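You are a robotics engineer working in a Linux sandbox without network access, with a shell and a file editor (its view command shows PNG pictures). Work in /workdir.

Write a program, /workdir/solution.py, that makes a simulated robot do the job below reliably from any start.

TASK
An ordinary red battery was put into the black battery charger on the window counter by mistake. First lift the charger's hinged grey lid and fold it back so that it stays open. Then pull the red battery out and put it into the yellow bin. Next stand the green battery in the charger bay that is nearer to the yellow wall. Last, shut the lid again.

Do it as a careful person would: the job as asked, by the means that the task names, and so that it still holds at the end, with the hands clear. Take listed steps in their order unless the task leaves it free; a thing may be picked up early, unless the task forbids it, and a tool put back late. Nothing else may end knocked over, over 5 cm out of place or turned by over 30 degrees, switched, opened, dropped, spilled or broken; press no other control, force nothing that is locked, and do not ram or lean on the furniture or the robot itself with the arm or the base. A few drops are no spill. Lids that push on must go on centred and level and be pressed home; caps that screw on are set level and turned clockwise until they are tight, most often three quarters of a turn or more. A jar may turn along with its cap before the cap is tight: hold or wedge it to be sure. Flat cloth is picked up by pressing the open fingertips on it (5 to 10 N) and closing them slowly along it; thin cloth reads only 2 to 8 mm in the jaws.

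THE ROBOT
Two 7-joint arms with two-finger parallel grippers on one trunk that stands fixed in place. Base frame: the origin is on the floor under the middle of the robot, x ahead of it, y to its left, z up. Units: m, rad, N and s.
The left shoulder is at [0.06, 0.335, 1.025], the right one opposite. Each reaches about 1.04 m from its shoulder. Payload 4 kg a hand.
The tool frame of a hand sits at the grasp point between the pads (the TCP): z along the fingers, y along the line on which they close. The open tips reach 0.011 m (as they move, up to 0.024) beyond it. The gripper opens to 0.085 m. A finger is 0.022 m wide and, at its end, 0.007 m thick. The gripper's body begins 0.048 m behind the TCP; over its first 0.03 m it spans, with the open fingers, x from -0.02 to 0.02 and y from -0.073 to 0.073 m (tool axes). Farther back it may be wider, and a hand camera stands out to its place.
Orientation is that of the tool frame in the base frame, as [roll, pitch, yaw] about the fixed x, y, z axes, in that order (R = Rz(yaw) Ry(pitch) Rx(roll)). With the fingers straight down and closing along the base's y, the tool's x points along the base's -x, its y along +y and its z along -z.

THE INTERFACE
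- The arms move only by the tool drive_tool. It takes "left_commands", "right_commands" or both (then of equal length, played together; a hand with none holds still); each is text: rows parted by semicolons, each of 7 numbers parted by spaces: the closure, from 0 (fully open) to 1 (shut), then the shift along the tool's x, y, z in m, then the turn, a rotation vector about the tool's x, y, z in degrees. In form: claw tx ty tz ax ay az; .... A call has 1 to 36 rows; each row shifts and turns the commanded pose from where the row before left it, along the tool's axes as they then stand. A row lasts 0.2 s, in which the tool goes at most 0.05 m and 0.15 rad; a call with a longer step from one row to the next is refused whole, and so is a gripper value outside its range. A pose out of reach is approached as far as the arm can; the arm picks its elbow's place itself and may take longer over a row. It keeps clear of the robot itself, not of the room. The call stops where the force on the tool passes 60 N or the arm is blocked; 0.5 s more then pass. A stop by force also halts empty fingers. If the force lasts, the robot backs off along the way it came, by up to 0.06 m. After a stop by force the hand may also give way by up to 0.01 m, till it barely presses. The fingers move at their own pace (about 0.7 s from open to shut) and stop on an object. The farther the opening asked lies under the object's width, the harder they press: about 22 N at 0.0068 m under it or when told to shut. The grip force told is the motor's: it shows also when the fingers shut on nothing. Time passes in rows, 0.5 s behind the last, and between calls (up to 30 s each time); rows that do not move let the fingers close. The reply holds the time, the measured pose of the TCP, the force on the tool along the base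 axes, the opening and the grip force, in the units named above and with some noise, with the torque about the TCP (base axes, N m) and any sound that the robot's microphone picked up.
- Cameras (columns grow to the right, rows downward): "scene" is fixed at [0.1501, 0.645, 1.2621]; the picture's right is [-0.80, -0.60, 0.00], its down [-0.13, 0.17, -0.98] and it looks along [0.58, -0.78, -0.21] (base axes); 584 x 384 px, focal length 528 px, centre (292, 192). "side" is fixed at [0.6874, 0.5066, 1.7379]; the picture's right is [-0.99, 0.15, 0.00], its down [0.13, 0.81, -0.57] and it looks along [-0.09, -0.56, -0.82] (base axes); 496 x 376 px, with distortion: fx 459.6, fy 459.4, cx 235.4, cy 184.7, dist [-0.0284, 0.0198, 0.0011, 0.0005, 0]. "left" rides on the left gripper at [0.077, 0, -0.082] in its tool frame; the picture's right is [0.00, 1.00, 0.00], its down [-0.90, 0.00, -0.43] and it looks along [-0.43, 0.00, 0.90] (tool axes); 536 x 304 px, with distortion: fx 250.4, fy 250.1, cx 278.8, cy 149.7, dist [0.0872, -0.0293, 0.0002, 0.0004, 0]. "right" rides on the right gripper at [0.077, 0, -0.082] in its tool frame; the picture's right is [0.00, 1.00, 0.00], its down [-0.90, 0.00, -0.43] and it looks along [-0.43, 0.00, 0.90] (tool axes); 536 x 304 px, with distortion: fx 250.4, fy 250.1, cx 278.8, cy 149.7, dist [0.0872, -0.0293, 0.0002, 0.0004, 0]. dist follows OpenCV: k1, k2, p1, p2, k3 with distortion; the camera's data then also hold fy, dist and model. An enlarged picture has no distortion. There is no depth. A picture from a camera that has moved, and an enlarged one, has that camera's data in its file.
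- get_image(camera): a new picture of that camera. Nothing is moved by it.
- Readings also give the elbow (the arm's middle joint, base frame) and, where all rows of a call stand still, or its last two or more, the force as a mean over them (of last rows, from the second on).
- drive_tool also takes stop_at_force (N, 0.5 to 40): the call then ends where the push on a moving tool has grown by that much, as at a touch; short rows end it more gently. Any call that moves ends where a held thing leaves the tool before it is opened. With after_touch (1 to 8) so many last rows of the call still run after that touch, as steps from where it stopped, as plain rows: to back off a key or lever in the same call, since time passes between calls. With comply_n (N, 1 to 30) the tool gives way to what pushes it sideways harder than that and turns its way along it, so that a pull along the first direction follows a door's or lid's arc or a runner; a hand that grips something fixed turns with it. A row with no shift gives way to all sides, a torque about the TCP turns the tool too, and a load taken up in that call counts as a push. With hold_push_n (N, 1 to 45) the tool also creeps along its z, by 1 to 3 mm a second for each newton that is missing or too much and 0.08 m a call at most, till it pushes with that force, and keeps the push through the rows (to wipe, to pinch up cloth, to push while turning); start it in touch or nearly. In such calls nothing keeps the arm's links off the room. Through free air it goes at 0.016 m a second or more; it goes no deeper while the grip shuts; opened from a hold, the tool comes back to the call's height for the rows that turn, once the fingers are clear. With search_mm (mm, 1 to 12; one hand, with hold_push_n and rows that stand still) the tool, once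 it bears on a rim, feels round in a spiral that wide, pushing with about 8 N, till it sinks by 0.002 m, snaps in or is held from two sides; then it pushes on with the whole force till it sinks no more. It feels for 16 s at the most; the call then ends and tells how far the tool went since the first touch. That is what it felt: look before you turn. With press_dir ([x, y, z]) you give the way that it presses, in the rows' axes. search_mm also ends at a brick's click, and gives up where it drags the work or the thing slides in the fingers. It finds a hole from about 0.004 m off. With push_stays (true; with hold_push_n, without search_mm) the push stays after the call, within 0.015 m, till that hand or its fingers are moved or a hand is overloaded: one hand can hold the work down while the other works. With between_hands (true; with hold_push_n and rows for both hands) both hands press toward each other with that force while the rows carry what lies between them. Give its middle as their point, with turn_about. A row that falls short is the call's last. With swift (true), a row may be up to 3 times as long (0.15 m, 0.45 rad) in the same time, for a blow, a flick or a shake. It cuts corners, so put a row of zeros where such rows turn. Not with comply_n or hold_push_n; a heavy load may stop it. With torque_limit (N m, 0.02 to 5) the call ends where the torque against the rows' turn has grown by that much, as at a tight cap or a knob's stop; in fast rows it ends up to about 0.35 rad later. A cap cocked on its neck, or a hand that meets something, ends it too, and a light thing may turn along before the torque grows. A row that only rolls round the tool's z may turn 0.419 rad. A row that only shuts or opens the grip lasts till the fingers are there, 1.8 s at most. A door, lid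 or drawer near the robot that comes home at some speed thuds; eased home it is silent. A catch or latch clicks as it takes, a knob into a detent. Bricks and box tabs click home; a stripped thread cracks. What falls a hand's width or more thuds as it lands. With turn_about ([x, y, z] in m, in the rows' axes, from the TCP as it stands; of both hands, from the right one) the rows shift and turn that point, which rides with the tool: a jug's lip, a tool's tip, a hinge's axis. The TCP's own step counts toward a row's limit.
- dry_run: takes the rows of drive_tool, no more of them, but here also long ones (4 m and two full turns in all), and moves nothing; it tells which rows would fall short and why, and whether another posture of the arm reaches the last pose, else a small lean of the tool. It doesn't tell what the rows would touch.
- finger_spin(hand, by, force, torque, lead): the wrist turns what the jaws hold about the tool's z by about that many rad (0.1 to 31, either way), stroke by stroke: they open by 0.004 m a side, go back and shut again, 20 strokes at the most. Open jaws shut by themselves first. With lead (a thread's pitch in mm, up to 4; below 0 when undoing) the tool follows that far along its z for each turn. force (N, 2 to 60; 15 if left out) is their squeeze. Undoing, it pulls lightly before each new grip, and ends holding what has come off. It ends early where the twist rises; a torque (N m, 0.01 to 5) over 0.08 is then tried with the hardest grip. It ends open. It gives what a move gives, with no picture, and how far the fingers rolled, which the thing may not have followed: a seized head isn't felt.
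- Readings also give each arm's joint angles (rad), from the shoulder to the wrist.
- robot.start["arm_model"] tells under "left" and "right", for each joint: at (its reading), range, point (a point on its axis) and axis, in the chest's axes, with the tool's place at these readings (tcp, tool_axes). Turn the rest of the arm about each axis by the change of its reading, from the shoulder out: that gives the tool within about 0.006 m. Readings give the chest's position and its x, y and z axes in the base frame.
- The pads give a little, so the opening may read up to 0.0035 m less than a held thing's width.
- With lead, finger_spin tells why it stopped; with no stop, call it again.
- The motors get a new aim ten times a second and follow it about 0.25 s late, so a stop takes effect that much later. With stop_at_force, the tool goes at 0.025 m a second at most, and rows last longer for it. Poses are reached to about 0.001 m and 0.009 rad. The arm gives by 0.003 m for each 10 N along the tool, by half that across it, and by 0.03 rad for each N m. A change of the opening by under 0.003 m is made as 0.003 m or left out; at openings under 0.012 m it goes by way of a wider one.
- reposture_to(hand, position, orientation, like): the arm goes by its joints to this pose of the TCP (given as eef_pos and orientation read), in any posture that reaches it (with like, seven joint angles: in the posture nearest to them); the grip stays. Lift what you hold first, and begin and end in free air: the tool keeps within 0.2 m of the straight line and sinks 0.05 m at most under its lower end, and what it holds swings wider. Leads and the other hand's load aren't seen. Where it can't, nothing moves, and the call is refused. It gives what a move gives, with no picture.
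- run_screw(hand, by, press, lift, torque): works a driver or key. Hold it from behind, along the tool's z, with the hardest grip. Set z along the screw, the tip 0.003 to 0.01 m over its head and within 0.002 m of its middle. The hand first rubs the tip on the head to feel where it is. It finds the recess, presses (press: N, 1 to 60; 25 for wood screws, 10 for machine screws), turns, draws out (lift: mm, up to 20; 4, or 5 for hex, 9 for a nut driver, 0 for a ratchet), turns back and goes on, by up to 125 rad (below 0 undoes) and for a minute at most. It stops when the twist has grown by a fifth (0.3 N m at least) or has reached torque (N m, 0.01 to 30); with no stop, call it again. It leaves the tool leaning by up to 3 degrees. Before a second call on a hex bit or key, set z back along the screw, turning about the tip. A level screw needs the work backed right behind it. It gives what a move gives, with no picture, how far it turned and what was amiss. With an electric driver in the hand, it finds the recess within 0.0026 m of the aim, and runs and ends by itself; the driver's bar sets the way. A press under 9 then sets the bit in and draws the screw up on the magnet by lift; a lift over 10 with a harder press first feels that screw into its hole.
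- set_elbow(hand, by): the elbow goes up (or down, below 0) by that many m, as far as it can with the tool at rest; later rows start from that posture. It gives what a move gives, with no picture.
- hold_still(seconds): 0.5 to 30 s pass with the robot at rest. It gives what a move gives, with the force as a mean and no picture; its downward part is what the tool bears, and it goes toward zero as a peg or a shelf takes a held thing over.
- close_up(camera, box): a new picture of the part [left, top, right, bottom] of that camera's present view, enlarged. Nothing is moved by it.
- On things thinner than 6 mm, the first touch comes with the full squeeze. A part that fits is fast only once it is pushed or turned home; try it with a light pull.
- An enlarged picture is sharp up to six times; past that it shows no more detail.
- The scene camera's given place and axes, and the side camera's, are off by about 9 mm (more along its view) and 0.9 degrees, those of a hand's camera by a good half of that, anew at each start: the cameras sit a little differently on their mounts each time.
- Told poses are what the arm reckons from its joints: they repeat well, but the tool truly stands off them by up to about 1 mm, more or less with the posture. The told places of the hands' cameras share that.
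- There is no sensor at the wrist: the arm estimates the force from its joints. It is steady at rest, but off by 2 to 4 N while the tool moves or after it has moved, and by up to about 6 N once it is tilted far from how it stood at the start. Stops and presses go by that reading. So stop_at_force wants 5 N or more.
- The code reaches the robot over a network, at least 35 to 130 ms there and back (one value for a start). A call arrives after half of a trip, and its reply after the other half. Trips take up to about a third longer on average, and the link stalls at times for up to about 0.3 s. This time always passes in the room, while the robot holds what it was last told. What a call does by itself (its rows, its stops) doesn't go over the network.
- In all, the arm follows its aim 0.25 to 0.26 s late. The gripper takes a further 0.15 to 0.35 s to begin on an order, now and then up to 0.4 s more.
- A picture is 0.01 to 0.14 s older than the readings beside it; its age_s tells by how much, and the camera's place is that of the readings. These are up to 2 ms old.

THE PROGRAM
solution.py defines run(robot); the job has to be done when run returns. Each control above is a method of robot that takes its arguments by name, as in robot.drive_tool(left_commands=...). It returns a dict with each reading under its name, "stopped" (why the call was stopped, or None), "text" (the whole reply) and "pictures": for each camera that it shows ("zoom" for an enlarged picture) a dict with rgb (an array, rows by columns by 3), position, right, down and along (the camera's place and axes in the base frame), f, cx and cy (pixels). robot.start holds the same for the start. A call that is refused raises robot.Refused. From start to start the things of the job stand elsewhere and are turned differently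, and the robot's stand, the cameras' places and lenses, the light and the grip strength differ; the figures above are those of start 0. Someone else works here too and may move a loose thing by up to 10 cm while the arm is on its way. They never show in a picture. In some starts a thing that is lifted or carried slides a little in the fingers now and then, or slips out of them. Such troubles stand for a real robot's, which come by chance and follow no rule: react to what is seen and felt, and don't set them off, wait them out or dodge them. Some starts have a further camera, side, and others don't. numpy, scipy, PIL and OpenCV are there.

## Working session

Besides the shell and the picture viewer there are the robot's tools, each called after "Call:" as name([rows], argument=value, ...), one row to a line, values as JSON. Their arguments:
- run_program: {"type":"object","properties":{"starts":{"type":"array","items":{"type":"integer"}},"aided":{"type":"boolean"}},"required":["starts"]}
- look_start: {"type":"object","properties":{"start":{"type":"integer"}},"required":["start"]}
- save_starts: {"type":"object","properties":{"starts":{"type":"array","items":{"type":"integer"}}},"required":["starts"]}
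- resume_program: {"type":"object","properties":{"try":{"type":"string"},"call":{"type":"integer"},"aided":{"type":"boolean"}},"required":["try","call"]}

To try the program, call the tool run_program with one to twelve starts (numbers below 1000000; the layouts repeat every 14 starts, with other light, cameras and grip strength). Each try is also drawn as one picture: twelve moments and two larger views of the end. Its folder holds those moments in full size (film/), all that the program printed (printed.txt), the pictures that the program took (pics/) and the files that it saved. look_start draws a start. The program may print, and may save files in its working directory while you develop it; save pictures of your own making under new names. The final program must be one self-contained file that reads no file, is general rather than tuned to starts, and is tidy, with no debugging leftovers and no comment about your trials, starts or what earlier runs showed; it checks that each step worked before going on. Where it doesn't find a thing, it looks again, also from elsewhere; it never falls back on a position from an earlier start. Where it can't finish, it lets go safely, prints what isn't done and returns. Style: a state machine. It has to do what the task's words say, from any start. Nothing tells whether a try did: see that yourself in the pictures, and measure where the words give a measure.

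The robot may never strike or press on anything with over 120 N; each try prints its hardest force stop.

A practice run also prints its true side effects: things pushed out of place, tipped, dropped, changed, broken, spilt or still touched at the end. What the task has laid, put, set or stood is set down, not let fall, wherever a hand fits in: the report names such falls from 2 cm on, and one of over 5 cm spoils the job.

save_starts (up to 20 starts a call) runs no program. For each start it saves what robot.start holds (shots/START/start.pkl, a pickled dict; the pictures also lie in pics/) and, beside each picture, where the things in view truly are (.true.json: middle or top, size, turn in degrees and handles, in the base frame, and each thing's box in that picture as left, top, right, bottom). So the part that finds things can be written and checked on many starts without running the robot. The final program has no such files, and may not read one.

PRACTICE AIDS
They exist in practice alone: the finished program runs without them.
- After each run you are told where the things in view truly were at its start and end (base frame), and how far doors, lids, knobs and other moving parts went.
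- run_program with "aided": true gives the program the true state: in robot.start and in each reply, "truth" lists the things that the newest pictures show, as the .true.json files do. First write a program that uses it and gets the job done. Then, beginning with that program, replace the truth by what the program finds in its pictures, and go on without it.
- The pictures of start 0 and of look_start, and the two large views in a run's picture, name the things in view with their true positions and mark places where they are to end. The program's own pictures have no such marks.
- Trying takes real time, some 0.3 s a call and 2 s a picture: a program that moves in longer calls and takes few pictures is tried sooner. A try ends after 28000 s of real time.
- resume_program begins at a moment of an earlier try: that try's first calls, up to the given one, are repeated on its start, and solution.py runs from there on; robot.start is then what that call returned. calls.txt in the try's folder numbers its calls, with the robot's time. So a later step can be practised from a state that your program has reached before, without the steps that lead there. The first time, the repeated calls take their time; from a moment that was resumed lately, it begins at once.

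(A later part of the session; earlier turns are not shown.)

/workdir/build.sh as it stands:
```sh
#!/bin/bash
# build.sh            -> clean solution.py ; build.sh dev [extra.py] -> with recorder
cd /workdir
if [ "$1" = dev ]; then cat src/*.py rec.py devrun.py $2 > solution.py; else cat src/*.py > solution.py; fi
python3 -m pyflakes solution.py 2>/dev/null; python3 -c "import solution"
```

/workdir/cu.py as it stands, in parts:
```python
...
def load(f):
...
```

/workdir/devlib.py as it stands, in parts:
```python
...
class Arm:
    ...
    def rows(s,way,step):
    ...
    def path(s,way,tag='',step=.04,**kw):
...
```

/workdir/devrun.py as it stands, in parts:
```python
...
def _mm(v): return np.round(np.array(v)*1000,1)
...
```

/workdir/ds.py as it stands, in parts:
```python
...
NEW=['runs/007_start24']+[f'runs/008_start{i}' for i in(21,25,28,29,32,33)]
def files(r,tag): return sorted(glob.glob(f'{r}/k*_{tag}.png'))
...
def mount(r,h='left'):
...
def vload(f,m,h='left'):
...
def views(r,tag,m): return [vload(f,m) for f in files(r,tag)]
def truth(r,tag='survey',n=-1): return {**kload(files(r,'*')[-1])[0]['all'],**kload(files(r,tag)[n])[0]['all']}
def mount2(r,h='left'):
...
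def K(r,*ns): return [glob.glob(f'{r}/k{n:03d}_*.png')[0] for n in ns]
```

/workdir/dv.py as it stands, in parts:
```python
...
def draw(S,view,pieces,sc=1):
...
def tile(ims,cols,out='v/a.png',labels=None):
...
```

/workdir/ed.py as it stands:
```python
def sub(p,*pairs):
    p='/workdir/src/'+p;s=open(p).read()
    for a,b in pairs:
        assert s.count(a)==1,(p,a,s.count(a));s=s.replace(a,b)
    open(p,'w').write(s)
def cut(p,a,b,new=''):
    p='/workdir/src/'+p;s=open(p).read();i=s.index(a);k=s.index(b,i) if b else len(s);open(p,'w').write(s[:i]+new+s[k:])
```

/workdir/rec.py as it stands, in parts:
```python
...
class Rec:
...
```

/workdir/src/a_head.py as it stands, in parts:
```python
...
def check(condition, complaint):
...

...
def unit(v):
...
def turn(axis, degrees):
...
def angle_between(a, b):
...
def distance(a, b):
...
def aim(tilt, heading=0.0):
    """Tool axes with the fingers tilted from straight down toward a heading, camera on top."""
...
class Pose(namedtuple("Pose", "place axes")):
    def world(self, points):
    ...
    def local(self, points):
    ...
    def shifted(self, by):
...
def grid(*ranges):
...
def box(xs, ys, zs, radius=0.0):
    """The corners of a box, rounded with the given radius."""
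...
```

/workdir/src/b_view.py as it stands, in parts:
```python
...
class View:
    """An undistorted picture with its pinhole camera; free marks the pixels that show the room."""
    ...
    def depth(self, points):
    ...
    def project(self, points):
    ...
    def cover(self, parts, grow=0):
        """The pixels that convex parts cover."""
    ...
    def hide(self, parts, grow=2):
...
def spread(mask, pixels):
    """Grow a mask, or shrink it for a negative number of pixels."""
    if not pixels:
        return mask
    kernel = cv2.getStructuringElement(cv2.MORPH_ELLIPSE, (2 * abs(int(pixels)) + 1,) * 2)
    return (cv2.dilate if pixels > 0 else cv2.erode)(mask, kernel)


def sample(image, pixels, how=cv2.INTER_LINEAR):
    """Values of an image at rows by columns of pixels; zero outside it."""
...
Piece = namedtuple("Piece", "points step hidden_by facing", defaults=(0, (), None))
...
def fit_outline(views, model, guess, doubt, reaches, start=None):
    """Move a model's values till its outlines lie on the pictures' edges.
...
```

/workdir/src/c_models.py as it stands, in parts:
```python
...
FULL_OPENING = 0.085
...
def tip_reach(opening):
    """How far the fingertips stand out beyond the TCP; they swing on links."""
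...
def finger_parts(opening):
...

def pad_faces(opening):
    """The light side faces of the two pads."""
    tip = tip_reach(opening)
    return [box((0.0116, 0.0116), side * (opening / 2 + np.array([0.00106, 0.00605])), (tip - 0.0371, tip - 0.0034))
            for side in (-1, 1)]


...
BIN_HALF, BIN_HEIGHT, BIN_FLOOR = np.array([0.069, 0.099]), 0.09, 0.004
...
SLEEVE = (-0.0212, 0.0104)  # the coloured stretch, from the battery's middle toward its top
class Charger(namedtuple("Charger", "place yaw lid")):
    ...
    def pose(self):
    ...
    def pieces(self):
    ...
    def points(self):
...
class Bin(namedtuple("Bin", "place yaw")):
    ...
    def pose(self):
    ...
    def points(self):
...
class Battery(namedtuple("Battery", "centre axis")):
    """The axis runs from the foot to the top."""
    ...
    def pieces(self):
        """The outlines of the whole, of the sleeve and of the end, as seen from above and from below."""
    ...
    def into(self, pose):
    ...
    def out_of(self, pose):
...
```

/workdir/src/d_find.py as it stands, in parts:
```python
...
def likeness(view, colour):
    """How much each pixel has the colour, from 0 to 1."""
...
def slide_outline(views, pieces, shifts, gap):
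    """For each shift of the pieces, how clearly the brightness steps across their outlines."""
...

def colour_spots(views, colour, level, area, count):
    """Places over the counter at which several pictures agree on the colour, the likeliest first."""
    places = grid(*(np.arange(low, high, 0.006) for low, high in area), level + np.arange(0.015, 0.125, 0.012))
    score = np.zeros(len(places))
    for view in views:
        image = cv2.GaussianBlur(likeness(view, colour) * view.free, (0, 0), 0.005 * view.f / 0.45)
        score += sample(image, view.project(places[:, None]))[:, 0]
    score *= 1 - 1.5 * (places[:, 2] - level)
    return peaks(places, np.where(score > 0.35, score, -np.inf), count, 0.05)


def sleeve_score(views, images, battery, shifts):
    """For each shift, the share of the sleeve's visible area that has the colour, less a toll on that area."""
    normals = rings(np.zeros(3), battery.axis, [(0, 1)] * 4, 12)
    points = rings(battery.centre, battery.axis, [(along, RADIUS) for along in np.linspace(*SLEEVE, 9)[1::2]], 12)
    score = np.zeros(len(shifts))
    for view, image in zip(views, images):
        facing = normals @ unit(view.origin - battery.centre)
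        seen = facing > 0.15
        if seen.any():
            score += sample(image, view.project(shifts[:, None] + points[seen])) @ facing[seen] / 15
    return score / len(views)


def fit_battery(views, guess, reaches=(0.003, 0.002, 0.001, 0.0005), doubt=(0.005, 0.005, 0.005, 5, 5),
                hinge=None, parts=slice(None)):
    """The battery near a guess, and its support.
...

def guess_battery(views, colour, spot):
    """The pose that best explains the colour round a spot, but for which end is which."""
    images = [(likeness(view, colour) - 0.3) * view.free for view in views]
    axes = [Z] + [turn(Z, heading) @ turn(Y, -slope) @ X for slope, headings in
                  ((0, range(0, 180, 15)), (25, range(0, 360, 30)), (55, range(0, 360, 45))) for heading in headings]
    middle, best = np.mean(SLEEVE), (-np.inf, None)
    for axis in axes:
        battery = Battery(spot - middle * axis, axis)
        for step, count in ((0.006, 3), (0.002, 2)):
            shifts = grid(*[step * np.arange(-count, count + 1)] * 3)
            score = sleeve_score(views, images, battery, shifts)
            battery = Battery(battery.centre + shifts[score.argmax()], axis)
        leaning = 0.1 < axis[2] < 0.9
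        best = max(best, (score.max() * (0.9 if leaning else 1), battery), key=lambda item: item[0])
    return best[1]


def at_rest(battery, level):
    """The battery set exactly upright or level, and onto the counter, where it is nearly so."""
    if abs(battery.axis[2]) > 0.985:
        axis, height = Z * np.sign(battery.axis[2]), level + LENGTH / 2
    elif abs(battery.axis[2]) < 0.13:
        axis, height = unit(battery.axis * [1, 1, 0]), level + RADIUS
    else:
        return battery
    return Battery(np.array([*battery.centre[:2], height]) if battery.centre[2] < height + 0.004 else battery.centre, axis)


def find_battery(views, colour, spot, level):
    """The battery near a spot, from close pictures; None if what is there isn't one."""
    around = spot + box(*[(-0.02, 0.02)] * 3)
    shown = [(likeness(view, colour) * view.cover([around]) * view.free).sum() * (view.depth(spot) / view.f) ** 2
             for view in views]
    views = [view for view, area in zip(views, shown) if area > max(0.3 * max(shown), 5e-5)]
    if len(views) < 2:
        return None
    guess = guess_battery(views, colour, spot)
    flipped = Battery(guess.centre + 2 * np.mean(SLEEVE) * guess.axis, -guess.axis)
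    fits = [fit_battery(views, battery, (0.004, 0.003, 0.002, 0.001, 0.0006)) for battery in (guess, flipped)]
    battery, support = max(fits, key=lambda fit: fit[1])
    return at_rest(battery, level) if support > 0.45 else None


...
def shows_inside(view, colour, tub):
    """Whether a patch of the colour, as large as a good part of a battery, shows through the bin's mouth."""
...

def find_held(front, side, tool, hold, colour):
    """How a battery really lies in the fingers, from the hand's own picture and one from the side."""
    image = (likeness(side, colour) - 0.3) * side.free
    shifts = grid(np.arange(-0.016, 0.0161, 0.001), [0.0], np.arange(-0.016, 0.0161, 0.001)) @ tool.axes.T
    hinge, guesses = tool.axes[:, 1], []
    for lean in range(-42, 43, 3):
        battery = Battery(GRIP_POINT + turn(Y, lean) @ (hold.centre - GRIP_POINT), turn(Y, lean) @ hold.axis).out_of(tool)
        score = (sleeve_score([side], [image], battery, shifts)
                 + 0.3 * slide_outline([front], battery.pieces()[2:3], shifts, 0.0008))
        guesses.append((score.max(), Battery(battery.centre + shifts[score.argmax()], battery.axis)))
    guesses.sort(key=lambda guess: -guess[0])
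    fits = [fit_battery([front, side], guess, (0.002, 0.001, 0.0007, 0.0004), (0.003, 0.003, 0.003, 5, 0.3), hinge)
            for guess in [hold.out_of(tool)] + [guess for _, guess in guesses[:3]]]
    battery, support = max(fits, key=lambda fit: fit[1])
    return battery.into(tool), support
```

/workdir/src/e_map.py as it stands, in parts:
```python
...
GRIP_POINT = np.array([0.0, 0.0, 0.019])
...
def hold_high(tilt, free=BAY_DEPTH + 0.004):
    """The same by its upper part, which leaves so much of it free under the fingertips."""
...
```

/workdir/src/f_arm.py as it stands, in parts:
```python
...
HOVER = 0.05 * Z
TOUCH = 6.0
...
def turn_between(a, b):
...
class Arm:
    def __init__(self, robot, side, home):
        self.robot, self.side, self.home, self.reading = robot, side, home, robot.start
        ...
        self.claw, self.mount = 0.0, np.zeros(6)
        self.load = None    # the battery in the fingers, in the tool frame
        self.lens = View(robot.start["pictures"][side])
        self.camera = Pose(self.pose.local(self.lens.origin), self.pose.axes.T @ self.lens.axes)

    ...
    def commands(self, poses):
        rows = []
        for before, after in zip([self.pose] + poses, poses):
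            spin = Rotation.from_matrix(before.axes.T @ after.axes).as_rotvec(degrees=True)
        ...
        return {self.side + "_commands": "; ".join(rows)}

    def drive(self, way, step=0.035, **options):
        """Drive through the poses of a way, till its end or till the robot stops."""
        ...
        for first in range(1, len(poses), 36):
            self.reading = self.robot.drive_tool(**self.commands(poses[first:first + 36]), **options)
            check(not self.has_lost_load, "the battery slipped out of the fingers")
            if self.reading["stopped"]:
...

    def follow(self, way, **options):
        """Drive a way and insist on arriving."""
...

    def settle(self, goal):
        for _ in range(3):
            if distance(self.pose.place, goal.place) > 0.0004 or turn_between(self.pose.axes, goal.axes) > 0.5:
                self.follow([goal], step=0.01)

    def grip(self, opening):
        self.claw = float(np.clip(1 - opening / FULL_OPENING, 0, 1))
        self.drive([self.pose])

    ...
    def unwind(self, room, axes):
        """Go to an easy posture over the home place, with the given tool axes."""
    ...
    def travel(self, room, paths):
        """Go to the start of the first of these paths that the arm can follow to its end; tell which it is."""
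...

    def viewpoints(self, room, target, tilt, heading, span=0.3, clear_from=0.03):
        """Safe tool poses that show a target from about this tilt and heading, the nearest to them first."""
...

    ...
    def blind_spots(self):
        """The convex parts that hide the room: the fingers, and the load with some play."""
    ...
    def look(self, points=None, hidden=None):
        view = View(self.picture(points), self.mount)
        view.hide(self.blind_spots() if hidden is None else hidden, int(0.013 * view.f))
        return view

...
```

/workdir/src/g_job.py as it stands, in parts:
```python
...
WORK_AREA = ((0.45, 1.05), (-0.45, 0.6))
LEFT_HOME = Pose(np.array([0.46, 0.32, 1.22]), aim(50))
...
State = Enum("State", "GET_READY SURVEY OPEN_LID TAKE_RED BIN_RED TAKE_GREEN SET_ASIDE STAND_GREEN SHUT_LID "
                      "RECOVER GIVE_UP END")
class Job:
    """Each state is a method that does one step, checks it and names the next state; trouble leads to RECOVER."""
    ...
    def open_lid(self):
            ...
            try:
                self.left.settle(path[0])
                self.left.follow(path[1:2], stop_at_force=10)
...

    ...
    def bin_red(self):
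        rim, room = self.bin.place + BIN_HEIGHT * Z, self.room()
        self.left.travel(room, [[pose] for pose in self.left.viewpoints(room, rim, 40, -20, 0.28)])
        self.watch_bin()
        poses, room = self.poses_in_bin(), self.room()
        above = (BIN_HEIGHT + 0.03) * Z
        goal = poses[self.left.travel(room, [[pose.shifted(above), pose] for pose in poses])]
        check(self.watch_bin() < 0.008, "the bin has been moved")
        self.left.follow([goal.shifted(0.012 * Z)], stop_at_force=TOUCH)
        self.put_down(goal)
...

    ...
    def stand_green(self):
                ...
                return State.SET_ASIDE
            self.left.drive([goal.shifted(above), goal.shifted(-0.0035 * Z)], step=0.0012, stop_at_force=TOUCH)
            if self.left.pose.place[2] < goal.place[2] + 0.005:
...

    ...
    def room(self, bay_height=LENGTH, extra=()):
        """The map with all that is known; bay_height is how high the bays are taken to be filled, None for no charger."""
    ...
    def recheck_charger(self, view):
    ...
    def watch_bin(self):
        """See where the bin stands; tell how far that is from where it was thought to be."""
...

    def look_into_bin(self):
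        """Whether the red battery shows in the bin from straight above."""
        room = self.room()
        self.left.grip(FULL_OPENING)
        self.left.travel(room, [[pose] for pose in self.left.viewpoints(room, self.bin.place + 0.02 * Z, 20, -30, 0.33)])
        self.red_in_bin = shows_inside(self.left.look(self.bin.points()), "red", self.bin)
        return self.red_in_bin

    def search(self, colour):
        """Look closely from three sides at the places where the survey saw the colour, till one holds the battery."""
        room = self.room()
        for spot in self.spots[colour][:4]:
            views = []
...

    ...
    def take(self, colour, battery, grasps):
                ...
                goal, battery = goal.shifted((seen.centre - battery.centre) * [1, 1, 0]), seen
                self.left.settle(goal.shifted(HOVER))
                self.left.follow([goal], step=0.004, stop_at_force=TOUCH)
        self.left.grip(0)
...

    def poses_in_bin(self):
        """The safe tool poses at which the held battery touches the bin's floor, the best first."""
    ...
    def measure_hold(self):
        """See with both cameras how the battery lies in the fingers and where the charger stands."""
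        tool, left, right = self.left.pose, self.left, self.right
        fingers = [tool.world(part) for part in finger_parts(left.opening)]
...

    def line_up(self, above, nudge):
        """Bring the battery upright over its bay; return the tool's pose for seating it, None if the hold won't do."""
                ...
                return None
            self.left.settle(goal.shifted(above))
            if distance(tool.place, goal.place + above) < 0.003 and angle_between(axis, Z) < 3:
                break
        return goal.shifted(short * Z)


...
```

```bash
cd /workdir && cat > t25.py <<'EOF'
from t21 import *
C=[(a,Pose(*b),*c) for a,b,*c in pickle.load(open('held.pkl','rb'))]
def plate(o,s):
    tip=tip_reach(o);i=o/2
    return np.vstack([box((-.0073,.0073),s*(i+np.array([0.007,th])),(tip-0.05,tip-end)) for th,end in((.009,.005),(.0135,.014))])
def reg(side,tool,o):
    s=np.sign(tool.local(side.origin)[1]);tip=tip_reach(o);pl=tool.world(plate(o,s));free=side.free
    sh=grid(*[np.arange(-.007,.0071,.0005)]*2,[0.])
    side.free=side.cover([tool.world(box((-.02,.02),(0,s*.03),(tip-.024,tip+.015)))])
    st=sh[slide_outline([side],[Piece(pl,1)],sh@side.axes.T,.0008).argmax()]
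    fit=fit_outline([side],lambda v:[Piece(pl+side.axes@v,1)],[0,0,0],[.004,.004,.001],(.001,.0007,.0005),start=st)
    side.origin=side.origin-side.axes@fit.values;side.free=free
    side.hide([tool.world(q) for q in finger_parts(o) if q[0,1]*s>0],int(.0008*side.f/side.depth(tool.place)))
    return fit
E=[];ims=[]
for name,tool,o,T,F,Sd,ax in C:
    side=View(*Sd);fit=reg(side,tool,o);front=View(*F);front.hide([tool.world(q) for q in finger_parts(o)],int(.013*front.f))
    tc=np.array(T[G]['centre']);hinge=tool.axes[:,1]
    g=hold_high(45).out_of(tool)
    h,s=find_held(front,side,tool,hold_high(45),'green');b=h.out_of(tool)
    b0,s0=fit_battery([side],b,(0.002,0.001,0.0007,0.0004),(.003,.003,.003,10,.3),hinge)
    b1,s1=fit_battery([front,side],b0,(0.002,0.001,0.0007,0.0004),(.003,.003,.003,.1,.1),hinge)
    f=lambda b:round(float(np.degrees((b.axis-ax)@unit(tool.axes[:,2]*[1,1,0]))),1)
    E.append([f(b),f(b0),*((b.centre-tc)*1000),*((b1.centre-tc)*1000)])
    print(name,round(fit.support,2),T[G]['tilt'],'joint',f(b),round(s,2),((b.centre-tc)*1000).round(1),'side',f(b0),round(s0,2),((b1.centre-tc)*1000).round(1),round(s1,2))
    if name in('t4.0','21.2','24.1'): ims+=[draw(S,front,b.pieces(),1.2),draw(S,side,b.pieces(),1.2)]
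print(np.mean(E,0),np.std(E,0));tile(ims,2)
EOF
python3 t25.py
```

```text
t4.0 0.78 1 joint -0.1 0.89 [ 0.5 -0.4  0.6] side -0.5 0.86 [ 0.6 -0.4  0.6] 0.88
21.0 0.85 1 joint -1.5 0.77 [0.9 0.4 0.9] side -0.6 0.86 [0.7 0.3 1.1] 0.72
21.1 0.65 4 joint 0.3 0.84 [0.6 1.  0.6] side -0.1 0.81 [0.7 1.  0.6] 0.82
21.2 0.7 3 joint -0.0 0.84 [0.3 0.3 0.2] side -0.4 0.84 [0.4 0.3 0.2] 0.82
21.3 0.68 3 joint -0.0 0.84 [-0.1  1.5  0.8] side -0.5 0.83 [0.  1.4 0.8] 0.83
21.4 0.55 3 joint -1.1 0.86 [ 0.7 -0.   1. ] side -0.4 0.85 [ 0.5 -0.1  1. ] 0.81
24.0 0.66 0 joint -0.2 0.9 [ 0.5 -0.7  1.1] side -0.4 0.9 [ 0.5 -0.7  1.2] 0.88
24.1 0.97 7 joint 0.2 0.87 [ 0.2 -0.7  0.1] side 0.1 0.82 [ 0.2 -0.7  0.1] 0.87
24.2 0.97 5 joint -0.1 0.88 [ 0.6 -0.6  2.1] side 0.1 0.81 [ 0.5 -0.7  2.1] 0.87
24.3 0.97 5 joint -0.4 0.86 [ 0.4 -0.7  1.9] side -0.2 0.81 [ 0.4 -0.6  1.9] 0.85
24.4 0.97 6 joint -0.4 0.83 [ 0.3 -0.4  1.8] side -0.2 0.76 [ 0.3 -0.4  1.7] 0.83
24.5 0.97 5 joint -0.2 0.82 [ 0.9 -0.1  0.9] side -0.3 0.76 [ 0.9 -0.1  0.9] 0.82
24.6 0.97 6 joint -0.5 0.83 [0.3 0.  1.3] side -0.1 0.79 [0.3 0.  1.3] 0.8
24.7 0.97 5 joint -0.2 0.86 [ 0.5 -0.2  1.1] side -0.2 0.82 [ 0.5 -0.2  1.1] 0.86
24.8 0.65 0 joint -0.3 0.89 [ 0.7 -0.5  0.7] side -0.4 0.87 [ 0.8 -0.5  0.8] 0.88
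t1 0.86 0 joint -0.3 0.97 [1.  0.5 1.1] side -0.3 0.95 [1.  0.5 1.1] 0.97
t2 0.67 0 joint 1.0 0.85 [ 0.9 -0.4 -2.6] side 1.3 0.71 [ 0.8 -0.4 -2.6] 0.85
t3 0.91 0 joint 0.7 0.96 [ 0.8  0.2 -0.1] side 0.2 0.98 [ 0.9  0.2 -0.1] 0.97
t4 0.79 0 joint 0.2 0.96 [0.3 0.7 0.8] side 0.1 0.95 [0.3 0.7 0.8] 0.96
t5 0.67 0 joint 0.8 0.92 [ 0.7  0.5 -0.2] side -0.1 0.96 [ 0.9  0.4 -0.1] 0.86
t6 0.87 0 joint 0.1 0.92 [-0.3 -0.1 -0.9] side -0.2 0.92 [-0.4 -0.2 -0.6] 0.89
t7 0.67 0 joint -0.1 0.95 [ 0.2 -0.1  0.3] side -0.4 0.91 [ 0.2 -0.1  0.4] 0.95
t8 0.78 0 joint 1.7 0.81 [ 0.1 -0.2 -1.9] side 1.0 0.62 [ 0.2 -0.2 -1.5] 0.79
t9 0.66 0 joint 0.7 0.94 [ 0.  -0.1  1.5] side 0.2 0.94 [ 0.2 -0.1  1.5] 0.92
11 0.7 0 joint 1.2 0.91 [-0.1  0.1  0.2] side 0.5 0.95 [-0.1  0.1  0.3] 0.88
12 0.72 1 joint 0.8 0.85 [0.3 0.3 0.6] side 0.1 0.96 [0.4 0.3 0.6] 0.92
13 0.96 0 joint 1.3 0.89 [ 0.6  1.7 -1. ] side 0.5 0.96 [ 0.9  1.7 -1. ] 0.9
[ 0.1333 -0.0444  0.4439  0.0709  0.4784  0.4724  0.0553  0.5243] [0.7029 0.4425 0.329  0.6134 1.0705 0.3225 0.6044 1.0164]
```

```bash
cd /workdir && awk '/== stand_green/{f=1} /== shut_lid/{f=0} f' runs/010_start21/log.txt | grep -vE "dry|sup" | sed -E 's/ q\[[^]]*\]//; s/ e\[[^]]*\]//; s/ o0.*//' | cut -c1-120 | paste - - | cut -c1-190 | head -40
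```

```text
== stand_green	286.0 standgreen l [0.6797 0.1722 1.0796] t55 h-0 F[-0.9, 2.1, -0.4]
      err [-1.5  0.5 -0.4] [ 0.4  0.2 -0.4]	   charger [1.6 0.9 0. ] 0.4 lid 96.6 99.0
290.6 standgreen r [ 0.7387 -0.0375  1.0856] t70 h65 F[1.4, -3.3, -0.9]	      err [-0.6  1.6  0.6] [-0.1  0.1  0.4]
293.3 standgreen l [0.8283 0.2033 0.999 ] t40 h-10 F[1.3, 0.8, 0.6]	      err [1.  0.3 0.7] [ 0.  -0.3  0.1]
   charger [0.1 0.9 0.1] 0.3 lid 98.5 99.0	   held: foot-bay [-0.   1.3 32.3] [ 3.2 -0.7] hold [-8.7 -0.4 27.5] (array([-0.7,  0.8, -0.7]), 1)
294.7 standgreen l [0.8261 0.2026 0.9981] t44 h-10 F[1.4, 0.1, -0.9]	      err [ 0.6 -0.   0.1] [-0.  -0.  -0.1]
295.5 standgreen l [0.8252 0.2023 0.9985] t44 h-10 F[1.8, 0.6, 0.2]	      err [-0.3 -0.3  0.5] [-0.  -0.  -0.1]
296.4 standgreen l [0.8252 0.2021 0.9968] t44 h-10 F[2.8, 0.6, -0.4]	      err [-0.3 -0.5 -1.2] [-0.  -0.  -0.1]
   charger [ 0.6  0.8 -0.2] 0.3 lid 98.2 99.0	   held: foot-bay [-0.5 -0.6 31.3] [-0.3  0.1] hold [-8.6 -0.4 27.4] (array([-0.2,  1.3,  0. ]), 4)
297.7 standgreen l [0.8259 0.2033 0.998 ] t44 h-10 F[1.5, 0.8, -1.3]	      err [-0.1  0.7  0.4] [-0.1 -0.3 -0. ]
298.5 standgreen l [0.8267 0.2024 0.9975] t43 h-10 F[-0.3, 0.2, -0.1]	      err [ 0.7 -0.2 -0.1] [ 0.1  0.2 -0. ]
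299.2 standgreen l [0.8252 0.2022 0.9986] t43 h-10 F[-0.3, 0.5, -1.0]	      err [-0.8 -0.4  1. ] [0.2 0.2 0. ]
302.8 standgreen l [0.8267 0.2028 0.9866] t44 h-10 F[0.7, 1.6, 2.5]	      err [ 0.7  0.2 24.5] [-0.1 -0.3 -0. ]
304.0 standgreen l [0.8264 0.2028 0.9972] t43 h-10 F[0.3, 1.3, -0.2]	      err [ 0.4  0.2 -0.4] [-0.2  0.3  0. ]
   charger [ 0.3  0.7 -0.1] 0.3 lid 98.3 99.0	   held: foot-bay [ 0.2 -0.2 31.8] [0.2 0.1] hold [-8.5  0.1 27. ] (array([-0.6,  0.5, -0.3]), 3)
305.3 standgreen l [0.8253 0.203  0.9972] t43 h-10 F[0.4, 1.4, -0.4]	      err [-0.7  0.1 -0.2] [-0.1  0.2 -0.1]
306.1 standgreen l [0.8258 0.2021 0.9971] t44 h-10 F[-0.2, 0.6, -1.5]	      err [-0.2 -0.8 -0.3] [-0.1 -0.5 -0.1]
306.9 standgreen l [0.8264 0.2032 0.9971] t43 h-10 F[0.0, -0.1, -1.6]	      err [ 0.4  0.3 -0.3] [ 0.3 -0.1  0.1]
310.4 standgreen l [0.8265 0.2028 0.9869] t43 h-10 F[-2.4, 0.8, 0.5]	      err [ 0.5 -0.1 25. ] [-0.1  0.2  0.1]
311.4 standgreen l [0.8258 0.2034 0.9972] t43 h-10 F[-2.3, 1.3, -0.6]	      err [-0.2  0.5 -0.2] [-0.1  0.3  0.1]
   charger [ 0.4  1.2 -0. ] 0.3 lid 98.2 99.0	   held: foot-bay [-0.   0.4 31.3] [-0.1  0.2] hold [-8.5 -0.5 27.5] (array([0.2, 1.6, 0.3]), 3)
312.9 standgreen l [0.8267 0.2026 0.9973] t43 h-10 F[-2.5, 2.4, -1.6]	      err [-0.5 -0.3 -0.6] [ 0.1 -0.4 -0. ]
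313.6 standgreen l [0.8272 0.2027 0.9982] t43 h-10 F[-0.1, 0.8, -0.5]	      err [-0.  -0.2  0.3] [ 0.   0.3 -0.1]
317.3 standgreen l [0.8276 0.2026 0.9872] t43 h-10 F[-0.1, 0.4, 1.6]	      err [ 0.4 -0.3 24.8] [-0.2 -0.1 -0.1]
318.3 standgreen l [0.8271 0.2028 0.9967] t43 h-10 F[-0.1, 2.0, -0.8]	      err [-0.1 -0.1 -1.2] [-0.2  0.   0.4]
   charger [ 0.4  1.  -0.1] 0.3 lid 98.3 99.0	   held: foot-bay [ 0.8  0.4 31.2] [0.5 0.1] hold [-8.3 -0.8 27.1] (array([-0.6,  0.4, -0.9]), 3)
319.6 standgreen l [0.8245 0.2027 0.9984] t43 h-9 F[1.1, 1.9, -0.2]	      err [-0.   0.4  1. ] [ 0.5  0.2 -0. ]
320.4 standgreen l [0.8247 0.2027 0.9968] t43 h-9 F[1.4, 0.3, -0.4]	      err [ 0.2  0.4 -0.6] [ 0.1 -0.2 -0. ]
321.1 standgreen l [0.8252 0.2022 0.9971] t43 h-10 F[0.2, 0.4, 0.0]	      err [ 0.7 -0.1 -0.3] [-0.3  0.1  0.1]
327.9 standgreen l [0.825  0.2016 0.9663] t44 h-9 F[-2.4, 0.3, 4.6]	      err [ 0.5 -0.7  4.4] [ 0.1 -0.4 -0.1]
329.6 standgreen l [0.8248 0.2015 0.9661] t43 h-9 F[-1.6, 0.0, 0.1]	      err [-0.2 -0.1 -0.2] [0.  0.2 0.1]
331.4 standgreen l [0.8251 0.2018 1.012 ] t43 h-9 F[1.9, 0.7, 1.1]	      err [ 0.3  0.3 -4.1] [0. 0. 0.]
336.6 standgreen r [ 0.3586 -0.3981  1.2176] t20 h100 F[0.0, -1.6, 0.2]	      err [-1.4  1.9 -2.4] [ 0.3  0.1 -0.2]
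338.9 standgreen l [0.681  0.1727 1.08  ] t55 h-0 F[1.1, 0.2, 1.3]	      err [0.2 0.7 0.1] [-0.1 -0.1 -0.1]
   charger [ 0.9  0.2 -0. ] 0.4 lid 97.0 99.1	   battery green (array([0.8385, 0.1991, 0.94  ]), array([0., 0., 1.])) (array([-0.5,  0.1, -0. ]), 0)
```

```bash
cd /workdir && cat > x_settle.py <<'EOF'
def run(robot):
    j=Job(Rec(robot));a=j.left;room=j.room();a.unwind(room,LEFT_HOME.axes)
    rng=np.random.default_rng(0)
    def e(g): return _mm(a.pose.place-g.place)
    for base in (Pose(np.array([0.70,0.2,1.09]),aim(45,-10)),Pose(np.array([0.74,0.1,1.09]),aim(55,-10))):
        a.follow([base])
        for mode in ('plain','above','above_slow'):
            for k in range(3):
                g=base.shifted(rng.normal(0,.002,3));out=[]
                a.follow([g.shifted(rng.normal(0,.01,3))])
                for n in range(3):
                    if mode=='plain': a.follow([g],step=.01)
                    elif mode=='above': a.follow([g.shifted(.008*Z),g],step=.004)
                    else: a.follow([g.shifted(.006*Z),g],step=.0012)
                    out.append(e(g))
                a.drive([g.shifted(-.011*Z)],step=.0012,stop_at_force=TOUCH);out.append(e(g.shifted(-.011*Z)))
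                print(mode,*out)
EOF
./build.sh dev x_settle.py
```

```text
(no output)
```

Call:
run_program(starts=[4])

```text
start 4: the program ran to its end; ended at 187 s after 95 calls; force stops 0; side effects: none; picture: runs/011_start4/film.png
truly, at the start (base frame, m): battery charger lid middle [0.853, 0.12, 0.973], turned to -0.0 degrees (shut 0.0, open 100.0); battery middle [0.838, 0.15, 0.94], turned 0.0 degrees; parts bin middle [0.584, -0.139, 0.925], turned 9.0 degrees; rechargeable battery middle [0.649, 0.126, 0.905], turned 46.0 degrees; battery charger first bay top [0.838, 0.15, 0.915], turned -90.0 degrees; light bulb middle [0.618, 0.26, 0.945], turned -90.0 degrees; light bulb middle [0.618, 0.35, 0.945], turned -90.0 degrees; hard disk middle [0.598, -0.4, 0.965], turned -90.0 degrees
truly, at the end (base frame, m): battery charger lid middle [0.853, 0.12, 0.973], turned to -0.0 degrees (shut 0.0, open 100.0); battery middle [0.838, 0.15, 0.94], turned 0.0 degrees; parts bin middle [0.584, -0.139, 0.925], turned 9.0 degrees; rechargeable battery middle [0.649, 0.126, 0.905], turned 46.0 degrees; battery charger first bay top [0.838, 0.15, 0.915], turned -90.0 degrees; battery charger middle [0.848, 0.12, 0.924], turned -90.0 degrees; light bulb middle [0.618, 0.26, 0.945], turned -90.0 degrees; battery charger plug middle [0.996, 0.085, 0.98], turned -90.0 degrees; charging pad middle [0.808, -0.1, 0.888], turned -90.0 degrees; battery charger cord middle [0.958, 0.098, 0.9]; bulb tester test switch middle [0.824, 0.345, 0.948], turned to -28.0 degrees (shut -28.0, open 28.0); light bulb middle [0.618, 0.35, 0.945], turned -90.0 degrees; bulb rack middle [0.618, 0.35, 0.897], turned -90.0 degrees; bulb tester middle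 [0.838, 0.39, 0.921], turned -90.0 degrees; charging pad plug middle [0.996, -0.135, 0.98], turned -90.0 degrees; charging pad cord middle [0.961, -0.123, 0.9]
truly, parts that move: battery charger lid turns from 0 (shut) to 100 (open) degrees: -0 at the start, -0 to -0 on the way, -0 at the end; bulb tester test switch turns from -28 (shut) to 28 (open) degrees: -28 at the start, -28 to -28 on the way, -28 at the end; window counter first drawer slides from 0 (shut) to 335 (open) mm: 0 at the start, 0 to 0 on the way, 0 at the end
plain [-0.3 -0.8 -0.5] [ 1.  -0.1  0.5] [-0.6  0.7 -0.3] [ 0.1 -0.6 -0.3]
plain [ 0.7 -0.3  0.4] [-0.5  0.7  0. ] [0.1 0.  0.4] [-0.1 -0.2 -0.7]
plain [ 0.2  0.  -0.6] [ 0.1 -0.6  0.8] [-0.3  0.4 -0.3] [ 0.7  0.3 -0.2]
above [-0.   0.2  0.1] [0.5 0.1 0.3] [-0.4  0.1 -0.6] [-0.1 -0.4  0.5]
above [ 0.1 -0.4  1.6] [-0.2  0.  -0.4] [ 0.1  0.1 -0.4] [-0.  -0.1 -0. ]
above [ 0.4 -0.3 -0.4] [ 0.4  0.1 -0.1] [-0.4 -0.5 -0.1] [-0.5  0.4  0. ]
above_slow [ 1.1 -0.1 -0.1] [ 0.3 -0.5  0.6] [-0.8  0.3 -0.2] [0.  0.4 0.1]
above_slow [ 1.2 -0.5  0.2] [-0.4  0.3  0.4] [-0.2  0.1 -0.4] [ 0.2 -0.5  0.9]
above_slow [ 0.6 -1.   0.6] [-0.6  0.5 -0.3] [ 0.3 -0.2  0.3] [ 0.1 -0.7  0.5]
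plain [-0.5  0.1 -0.4] [-0.2 -1.  -0.3] [ 0.1  0.6 -0.5] [-0.  -0.4 -0.5]
plain [ 0.5 -0.3  0. ] [-0.3  0.5 -0.3] [ 0.1 -0.9  0. ] [-0.2  0.9  0.4]
plain [ 1.4 -1.   1.5] [-0.9  0.5  0.1] [ 0.1 -0.1 -0.1] [-0.7 -0.  -0.1]
above [ 0.1  0.4 -0.5] [-0.5  0.   0.7] [0.3 0.4 0.2] [ 0.1 -1.1  0.1]
above [ 0.4  0.6 -0.6] [-0.5 -0.9  0.4] [0.1 0.3 0. ] [-0.2  1.   0.4]
above [-0.  -0.5  1. ] [ 0.1  0.  -0.1] [-0.   0.1 -0.1] [-0.4  0.2 -0.4]
above_slow [0.3 0.4 0.6] [-0.   0.5 -0.2] [ 0.2 -0.7  0.2] [ 0.1 -0.1 -0. ]
above_slow [ 0.2 -1.  -1.2] [ 0.6 -0.3  0.1] [ 0.1 -0.1  0.3] [0.1 0.5 0.6]
above_slow [ 0.1  0.  -0.2] [-0.1 -1.2 -0.5] [0.1 0.9 0.9] [ 0.2 -0.7 -0.6]
```

```bash
cd /workdir && cp -r src src_bak_010 && cat > e1.py <<'EOF'
from ed import *
sub('c_models.py',('''def pad_faces(opening):''','''def finger_back(opening, side):
    """The dark plate that carries a pad."""
    tip, inner = tip_reach(opening), opening / 2
    return np.vstack([box((-0.0073, 0.0073), side * (inner + np.array([0.007, out])), (tip - 0.05, tip - short))
                      for out, short in ((0.009, 0.005), (0.0135, 0.014))])


def pad_faces(opening):'''))
cut('d_find.py','def colour_spots','def sleeve_score','''def colour_spots(views, colour, level, area, count):
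    """Places over the counter at which several pictures agree on the colour, the likeliest first."""
    places = grid(*(np.arange(low, high, 0.006) for low, high in area), level + np.arange(0.015, 0.125, 0.012))
    pixels = [view.project(places) for view in views]
    images = [cv2.GaussianBlur(likeness(view, colour) * view.free, (0, 0), 0.005 * view.f / 0.45) for view in views]
    votes = np.array([sample(image, there[:, None])[:, 0] for image, there in zip(images, pixels)])
    spots = []
    while len(spots) < count:
        score = votes.sum(0) * (1 - 1.5 * (places[:, 2] - level))
        best = score.argmax()
        if score[best] < 0.35:
            break
        spots.append(places[best])
        for view, vote, there in zip(views, votes, pixels):
            vote[np.linalg.norm(there - there[best], axis=1) < 0.03 * view.f / abs(view.depth(places[best]))] = 0
    return spots


''')
cut('d_find.py','def guess_battery','def at_rest','''def guess_batteries(views, colour, spot, level):
    """Poses that explain the colour round a spot, but for which end is which; the best first.

    A battery on the counter is likelier than one on top of something, and only the former can be placed from one view.
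    """
    images = [(likeness(view, colour) - 0.3) * view.free for view in views]
    axes = [Z] + [turn(Z, heading) @ turn(Y, -slope) @ X for slope, headings in
                  ((0, range(0, 180, 15)), (25, range(0, 360, 30)), (55, range(0, 360, 45))) for heading in headings]
    guesses = []
    for axis, raised in itertools.product(axes, (False, True)[:len(views)]):
        battery = Battery(spot - np.mean(SLEEVE) * axis, axis)
        room_below = battery.points()[:, 2].min() - level
        lowest = battery.centre[2] - room_below
        if not raised:
            battery = Battery(battery.centre - room_below * Z, axis)
        for step, count in ((0.006, 3), (0.002, 2)):
            steps = step * np.arange(-count, count + 1)
            shifts = grid(steps, steps, steps if raised else [0.0])
            score = sleeve_score(views, images, battery, shifts) * (battery.centre[2] + shifts[:, 2] > lowest - 0.001)
            battery = Battery(battery.centre + shifts[score.argmax()], axis)
        guesses.append((score.max() * (0.85 if raised or 0.1 < axis[2] < 0.9 else 1), battery))
    return [battery for _, battery in sorted(guesses, key=lambda guess: -guess[0])]


''')
cut('d_find.py','''    if len(views) < 2:
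        return None''','''    battery, support = max(fits, key=lambda fit: fit[1])
    return at_rest''','''    if not views:
        return None
    doubt = (0.005, 0.005, 0.005, 5, 5) if len(views) > 1 else (0.005, 0.005, 0.0003, 1, 1)
    guesses = guess_batteries(views, colour, spot, level)[:4]
    guesses += [Battery(guess.centre + 2 * np.mean(SLEEVE) * guess.axis, -guess.axis) for guess in guesses]
    fits = [fit_battery(views, guess, (0.004, 0.003, 0.002, 0.001, 0.0006), doubt) for guess in guesses]
''')
cut('d_find.py','def find_held',None,'''def align_on_finger(view, tool, opening):
    """Correct a view of the other hand by its nearer finger, and hide that; tell whether the finger showed."""
    side, tip = np.sign(tool.local(view.origin)[1]), tip_reach(opening)
    plate, free = tool.world(finger_back(opening, side)), view.free
    view.free = view.cover([tool.world(box((-0.02, 0.02), (0, side * 0.03), (tip - 0.024, tip + 0.015)))])
    shifts = grid(*[np.arange(-0.007, 0.0071, 0.0005)] * 2, [0.0])
    best = shifts[slide_outline([view], [Piece(plate, 1)], shifts @ view.axes.T, 0.0008).argmax()]
    fit = fit_outline([view], lambda shift: [Piece(plate + view.axes @ shift, 1)], [0, 0, 0], [0.004, 0.004, 0.001],
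                      (0.001, 0.0007, 0.0005), start=best)
    view.origin, view.free = view.origin - view.axes @ fit.values, free
    view.hide([tool.world(part) for part in finger_parts(opening) if part[0, 1] * side > 0],
              0.0008 * view.f / view.depth(tool.place))
    return fit.support > 0.35


def find_held(front, side, tool, hold, colour):
    """How a battery really lies in the fingers, or None: its lean from the side, its place from both views."""
    image = (likeness(side, colour) - 0.3) * side.free
    shifts = grid(np.arange(-0.016, 0.0161, 0.001), [0.0], np.arange(-0.016, 0.0161, 0.001)) @ tool.axes.T
    hinge, reaches, guesses = tool.axes[:, 1], (0.002, 0.001, 0.0007, 0.0004), []
    for lean in range(-42, 43, 3):
        battery = Battery(GRIP_POINT + turn(Y, lean) @ (hold.centre - GRIP_POINT), turn(Y, lean) @ hold.axis).out_of(tool)
        score = (sleeve_score([side], [image], battery, shifts)
                 + 0.3 * slide_outline([front], battery.pieces()[2:3], shifts, 0.0008))
        guesses.append((score.max(), Battery(battery.centre + shifts[score.argmax()], battery.axis)))
    guesses.sort(key=lambda guess: -guess[0])
    fits = [fit_battery([front, side], guess, reaches, (0.003, 0.003, 0.003, 5, 0.1), hinge)
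            for guess in [hold.out_of(tool)] + [guess for _, guess in guesses[:3]]]
    battery, _ = max(fits, key=lambda fit: fit[1])
    battery, _ = fit_battery([side], battery, reaches, (0.003, 0.003, 0.003, 10, 0.1), hinge)
    battery, support = fit_battery([front, side], battery, reaches, (0.003, 0.003, 0.003, 0.1, 0.1), hinge)
    return battery.into(tool) if support > 0.45 else None
''')
sub('f_arm.py',('''        self.load = None    # the battery in the fingers, in the tool frame
''','''        self.load = None    # the battery in the fingers, in the tool frame
        self.miss = np.zeros(3)     # from the measured pose to the commanded one, from which rows count
'''),('''        for before, after in zip([self.pose] + poses, poses):''','''        for before, after in zip([self.pose.shifted(self.miss)] + poses, poses):'''),
('''            self.reading = self.robot.drive_tool(**self.commands(poses[first:first + 36]), **options)
''','''            rows = poses[first:first + 36]
            self.reading = self.robot.drive_tool(**self.commands(rows), **options)
            miss = rows[-1].place - self.pose.place
            self.miss = 0.7 * miss * (not self.reading["stopped"] and np.linalg.norm(miss) < 0.003)
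'''),('''    def settle(self, goal):
        for _ in range(3):
            if distance(self.pose.place, goal.place) > 0.0004 or turn_between(self.pose.axes, goal.axes) > 0.5:
                self.follow([goal], step=0.01)

''',''),('self.drive([self.pose])','self.drive([self.pose.shifted(self.miss)])'),
('''        view.hide(self.blind_spots() if hidden is None else hidden, int(0.013 * view.f))''','''        view.hide(self.blind_spots() if hidden is None else hidden, 0.013 * view.f)'''),
('clear_from=0.03','clear_from=0.06'))
sub('b_view.py',('    if not pixels:\n        return mask\n','    if not int(pixels):\n        return mask\n'))
sub('g_job.py',('self.left.settle(path[0])','self.left.follow(path[:1])'),('''                self.left.settle(goal.shifted(HOVER))
                self.left.follow([goal], step=0.004, stop_at_force=TOUCH)''','''                self.left.follow([goal.shifted(HOVER), goal], step=0.004, stop_at_force=TOUCH)'''),
('''        rim, room = self.bin.place + BIN_HEIGHT * Z, self.room()
        self.left.travel(room, [[pose] for pose in self.left.viewpoints(room, rim, 40, -20, 0.28)])
        self.watch_bin()
        poses, room = self.poses_in_bin(), self.room()
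        above = (BIN_HEIGHT + 0.03) * Z
        goal = poses[self.left.travel(room, [[pose.shifted(above), pose] for pose in poses])]
        check(self.watch_bin() < 0.008, "the bin has been moved")
''','''        poses, above = self.poses_in_bin(), (BIN_HEIGHT + 0.03) * Z
        goal = poses[self.left.travel(self.room(), [[pose.shifted(above), pose] for pose in poses])]
        if self.watch_bin() > 0.008:
            return State.BIN_RED
'''))
cut('g_job.py','    def look_into_bin','    def search','''    def look_into_bin(self):
        """Whether the red battery shows in the bin, from straight above or, as an upright one does, at a slant."""
        room, floor = self.room(), self.bin.place + 0.02 * Z
        self.left.grip(FULL_OPENING)
        for tilt, heading in ((20, -30), (45, -60), (45, 20)):
            self.left.travel(room, [[pose] for pose in self.left.viewpoints(room, floor, tilt, heading, 0.33, 0.15)])
            self.red_in_bin = shows_inside(self.left.look(self.bin.points()), "red", self.bin)
            if self.red_in_bin:
                break
        return self.red_in_bin

''')
cut('g_job.py','        tool, left, right = self.left.pose','    def line_up','''        tool, left = self.left.pose, self.left
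        self.recheck_charger(left.look())
        around = left.load.out_of(tool).centre + box(*[(-0.032, 0.032)] * 3)
        front = left.look(around, [tool.world(part) for part in finger_parts(left.opening)])
        side = self.right.look(around, [])
        check(align_on_finger(side, tool, left.opening), "the right camera does not show the left hand's finger")
        hold = find_held(front, side, tool, left.load, self.held)
        check(hold, "the battery does not show clearly in the fingers")
        left.load = hold

''')
sub('g_job.py',('''            self.left.settle(goal.shifted(above))
            if distance(tool.place, goal.place + above) < 0.003 and angle_between(axis, Z) < 3:
                break
''','''            if distance(tool.place, goal.place + above) < 0.004 and angle_between(axis, Z) < 2:
                break
            self.left.follow([goal.shifted(above)], step=0.01)
'''),('''            self.left.drive([goal.shifted(above), goal.shifted(-0.0035 * Z)], step=0.0012, stop_at_force=TOUCH)''','''            self.left.follow([goal.shifted(above)], step=0.01)
            self.left.drive([goal.shifted(-0.0035 * Z)], step=0.0012, stop_at_force=TOUCH)'''))
EOF
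python3 e1.py && cat > t26.py <<'EOF'
from ds import *
G='rechargeable battery'
for r,ns,spot in(('runs/010_start21',(27,28),[0.792,0.294,0.895]),('runs/010_start21',(27,),[0.792,0.294,0.895]),('runs/010_start24',(27,28,29),[0.732,0.222,0.895])):
    m=mount2(r);vs=[vload(f,m) for f in K(r,*ns)];t=time.time();b=find_battery(vs,'green',np.array(spot),.88);print(b and ((b.centre-vs[0].d['all'][G]['centre'])*1000,b.axis),round(time.time()-t,1))
for r in NEW:
   m=mount(r)
   for tag,ins,n,c in(('survey','standing',G,'green'),('lostred','lyingred','battery','red'),('lostgreen','lyinggreen',G,'green')):
    if not files(r,ins): continue
    T=truth(r,ins);tc=np.array(T[n]['centre']);t=time.time();sp=colour_spots(views(r,tag,m),c,.88,WORK_AREA,8);t=time.time()-t
    k=int(np.argmin([distance(s,tc) for s in sp]));vs=views(r,ins,m)[1::2]
    out=[]
    for sub in (vs,vs[:1],vs[1:2]):
        b=find_battery(sub,c,sp[k],.88);out.append(b and (((b.centre-tc)*1000).round(1),b.axis.round(2)))
    print(r[-2:],tag,len(sp),k,((sp[k]-tc)*1000).round(),round(t,1),T[n]['tilt'],*out)
EOF
python3 t26.py | sed 's/array//g'
```

```text
(([0.7852, 0.5429, 0.    ]), ([0., 0., 1.])) 0.3
(([0.8065, 0.7981, 0.    ]), ([0., 0., 1.])) 0.2
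(([-0.8652, -1.2749,  0.    ]), ([0., 0., 1.])) 0.3
24 survey 1 0 [ -4.  -2. -10.] 0.3 0 (([1.6, 0.9, 0. ]), ([0., 0., 1.])) (([0.7, 1.2, 0. ]), ([0., 0., 1.])) None
24 lostred 8 0 [-1.  4.  2.] 0.3 90 (([ 0.6, -0. ,  0. ]), ([ 0.99, -0.12, -0.  ])) (([-0.6,  2.9,  0. ]), ([ 1.  , -0.01,  0.  ])) (([-1.2,  1.2,  0. ]), ([ 1.  , -0.02, -0.  ]))
24 lostgreen 1 0 [ -5.   3. -10.] 0.2 0 (([-0.3,  0.2,  0. ]), ([0., 0., 1.])) (([-0.9,  1.4,  0. ]), ([0., 0., 1.])) (([-1.6,  0.2,  0. ]), ([0., 0., 1.]))
21 survey 1 0 [ -4.  -7. -10.] 0.3 0 (([0.2, 0.4, 0. ]), ([0., 0., 1.])) (([0.7, 0. , 0. ]), ([0., 0., 1.])) (([0.7, 0.8, 0. ]), ([0., 0., 1.]))
21 lostred 8 0 [10. 10.  2.] 0.3 90 (([1. , 0.1, 0. ]), ([-0.65, -0.76,  0.  ])) (([0.6, 0.2, 0. ]), ([-0.69, -0.73,  0.  ])) (([ 1.2, -0.1,  0. ]), ([-0.68, -0.73,  0.  ]))
21 lostgreen 1 0 [ 2. -1.  2.] 0.2 90 (([1.7, 0.5, 0. ]), ([0.38, 0.93, 0.  ])) (([-1. ,  1.3,  0. ]), ([ 0.5 ,  0.87, -0.  ])) (([1.1, 0.4, 0. ]), ([ 0.49,  0.87, -0.  ]))
25 survey 1 0 [ -4.   0. -10.] 0.3 0 (([0.8, 0.2, 0. ]), ([0., 0., 1.])) (([ 0.2, -0.2,  0. ]), ([0., 0., 1.])) (([ 0.8, -0.6,  0. ]), ([0., 0., 1.]))
25 lostred 6 1 [-3.  1. -9.] 0.3 0 (([-0.3,  0.6, -0.7]), ([-0., -0., -1.])) None (([ 12.3,   6.5, -47. ]), ([-0.86,  0.5 , -0.  ]))
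25 lostgreen 1 0 [ -3.  -1. -10.] 0.2 0 (([ 0.4, -0.3,  0. ]), ([0., 0., 1.])) (([ 0.2, -0.9,  0. ]), ([0., 0., 1.])) (([ 0.8, -1. ,  0. ]), ([0., 0., 1.]))
28 survey 1 0 [ -7.  -5. -10.] 0.3 0 (([-0.1, -1.6,  0. ]), ([0., 0., 1.])) (([ 1.2, -2.7,  0. ]), ([0., 0., 1.])) (([ 1.2, -1.7,  0. ]), ([0., 0., 1.]))
28 lostred 7 0 [15. -7.  2.] 0.3 90 (([-0.2, -1.2,  0. ]), ([-0.99,  0.15, -0.  ])) (([ 0.7, -3.8,  0. ]), ([-0.97,  0.25,  0.  ])) (([ 1.3, -2.4,  0. ]), ([-0.97,  0.24,  0.  ]))
28 lostgreen 1 0 [ 12. -11.   2.] 0.2 90 (([ 0.5, -1.8,  0. ]), ([-0.8 ,  0.61, -0.  ])) (([ 1.7, -1.2,  0. ]), ([-0.86,  0.51, -0.  ])) (([ 0.4, -3. ,  0. ]), ([-0.72,  0.7 ,  0.  ]))
29 survey 1 0 [ -4.  -8. -10.] 0.3 0 (([0.1, 0.3, 0. ]), ([0., 0., 1.])) (([-0.5,  0. ,  0. ]), ([0., 0., 1.])) (([1.4, 0.3, 0. ]), ([0., 0., 1.]))
29 lostred 8 1 [22. -6.  2.] 0.3 90 (([-0.5, -0.3,  0. ]), ([-0.97,  0.24,  0.  ])) (([-1.5, -0.2,  0. ]), ([-0.97,  0.26,  0.  ])) (([-0.1, -0.2,  0. ]), ([-0.97,  0.26,  0.  ]))
29 lostgreen 1 0 [15.  3.  2.] 0.2 90 (([-0.4, -0.1,  0. ]), ([-0.97, -0.25, -0.  ])) (([-0.9,  0.2,  0. ]), ([-0.97, -0.26,  0.  ])) (([ 0.5, -0.1,  0. ]), ([-0.97, -0.26,  0.  ]))
32 survey 1 0 [ -7.   0. -10.] 0.3 0 (([-0.3, -0.1,  0. ]), ([0., 0., 1.])) (([-0.1, -0.8,  0. ]), ([0., 0., 1.])) (([ 0.8, -0.4,  0. ]), ([0., 0., 1.]))
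32 lostred 7 0 [11. -8.  2.] 0.3 90 (([-0.3,  0.3,  0. ]), ([-0.78,  0.63, -0.  ])) (([-1.6, -0.9,  0. ]), ([-0.71,  0.7 ,  0.  ])) (([-0.4, -0.5,  0. ]), ([-0.73,  0.69,  0.  ]))
32 lostgreen 1 0 [-5.  2.  2.] 0.2 90 (([ 0.2, -0.4,  0. ]), ([ 1.  ,  0.01, -0.  ])) (([-0.6,  0.3,  0. ]), ([ 1.  ,  0.01, -0.  ])) (([-0.1, -0.5,  0. ]), ([1., 0., 0.]))
33 survey 3 0 [ -3.  -9. -10.] 0.4 0 (([0.4, 0.1, 0. ]), ([0., 0., 1.])) (([ 0.8, -0.3,  0. ]), ([0., 0., 1.])) (([0.8, 0.1, 0. ]), ([0., 0., 1.]))
33 lostred 6 0 [20. -3.  2.] 0.3 90 (([ 0.8, -0.8,  0. ]), ([-0.96,  0.28, -0.  ])) (([ 0.9, -0.4,  0. ]), ([-0.97,  0.25,  0.  ])) None
33 lostgreen 3 0 [  2. -10.   2.] 0.3 90 (([0.4, 0.4, 0. ]), ([0.2 , 0.98, 0.  ])) (([ 1. , -0.3,  0. ]), ([ 0.23,  0.97, -0.  ])) (([0.9, 0.4, 0. ]), ([0.21, 0.98, 0.  ]))
```

```bash
cd /workdir && python3 - <<'EOF'
from ed import *
sub('d_find.py',('return at_rest(battery, level) if support > 0.45 else None','return at_rest(battery, level) if support > (0.45 if len(views) > 1 else 0.6) else None'))
EOF
./build.sh dev
```

```text
(no output)
```

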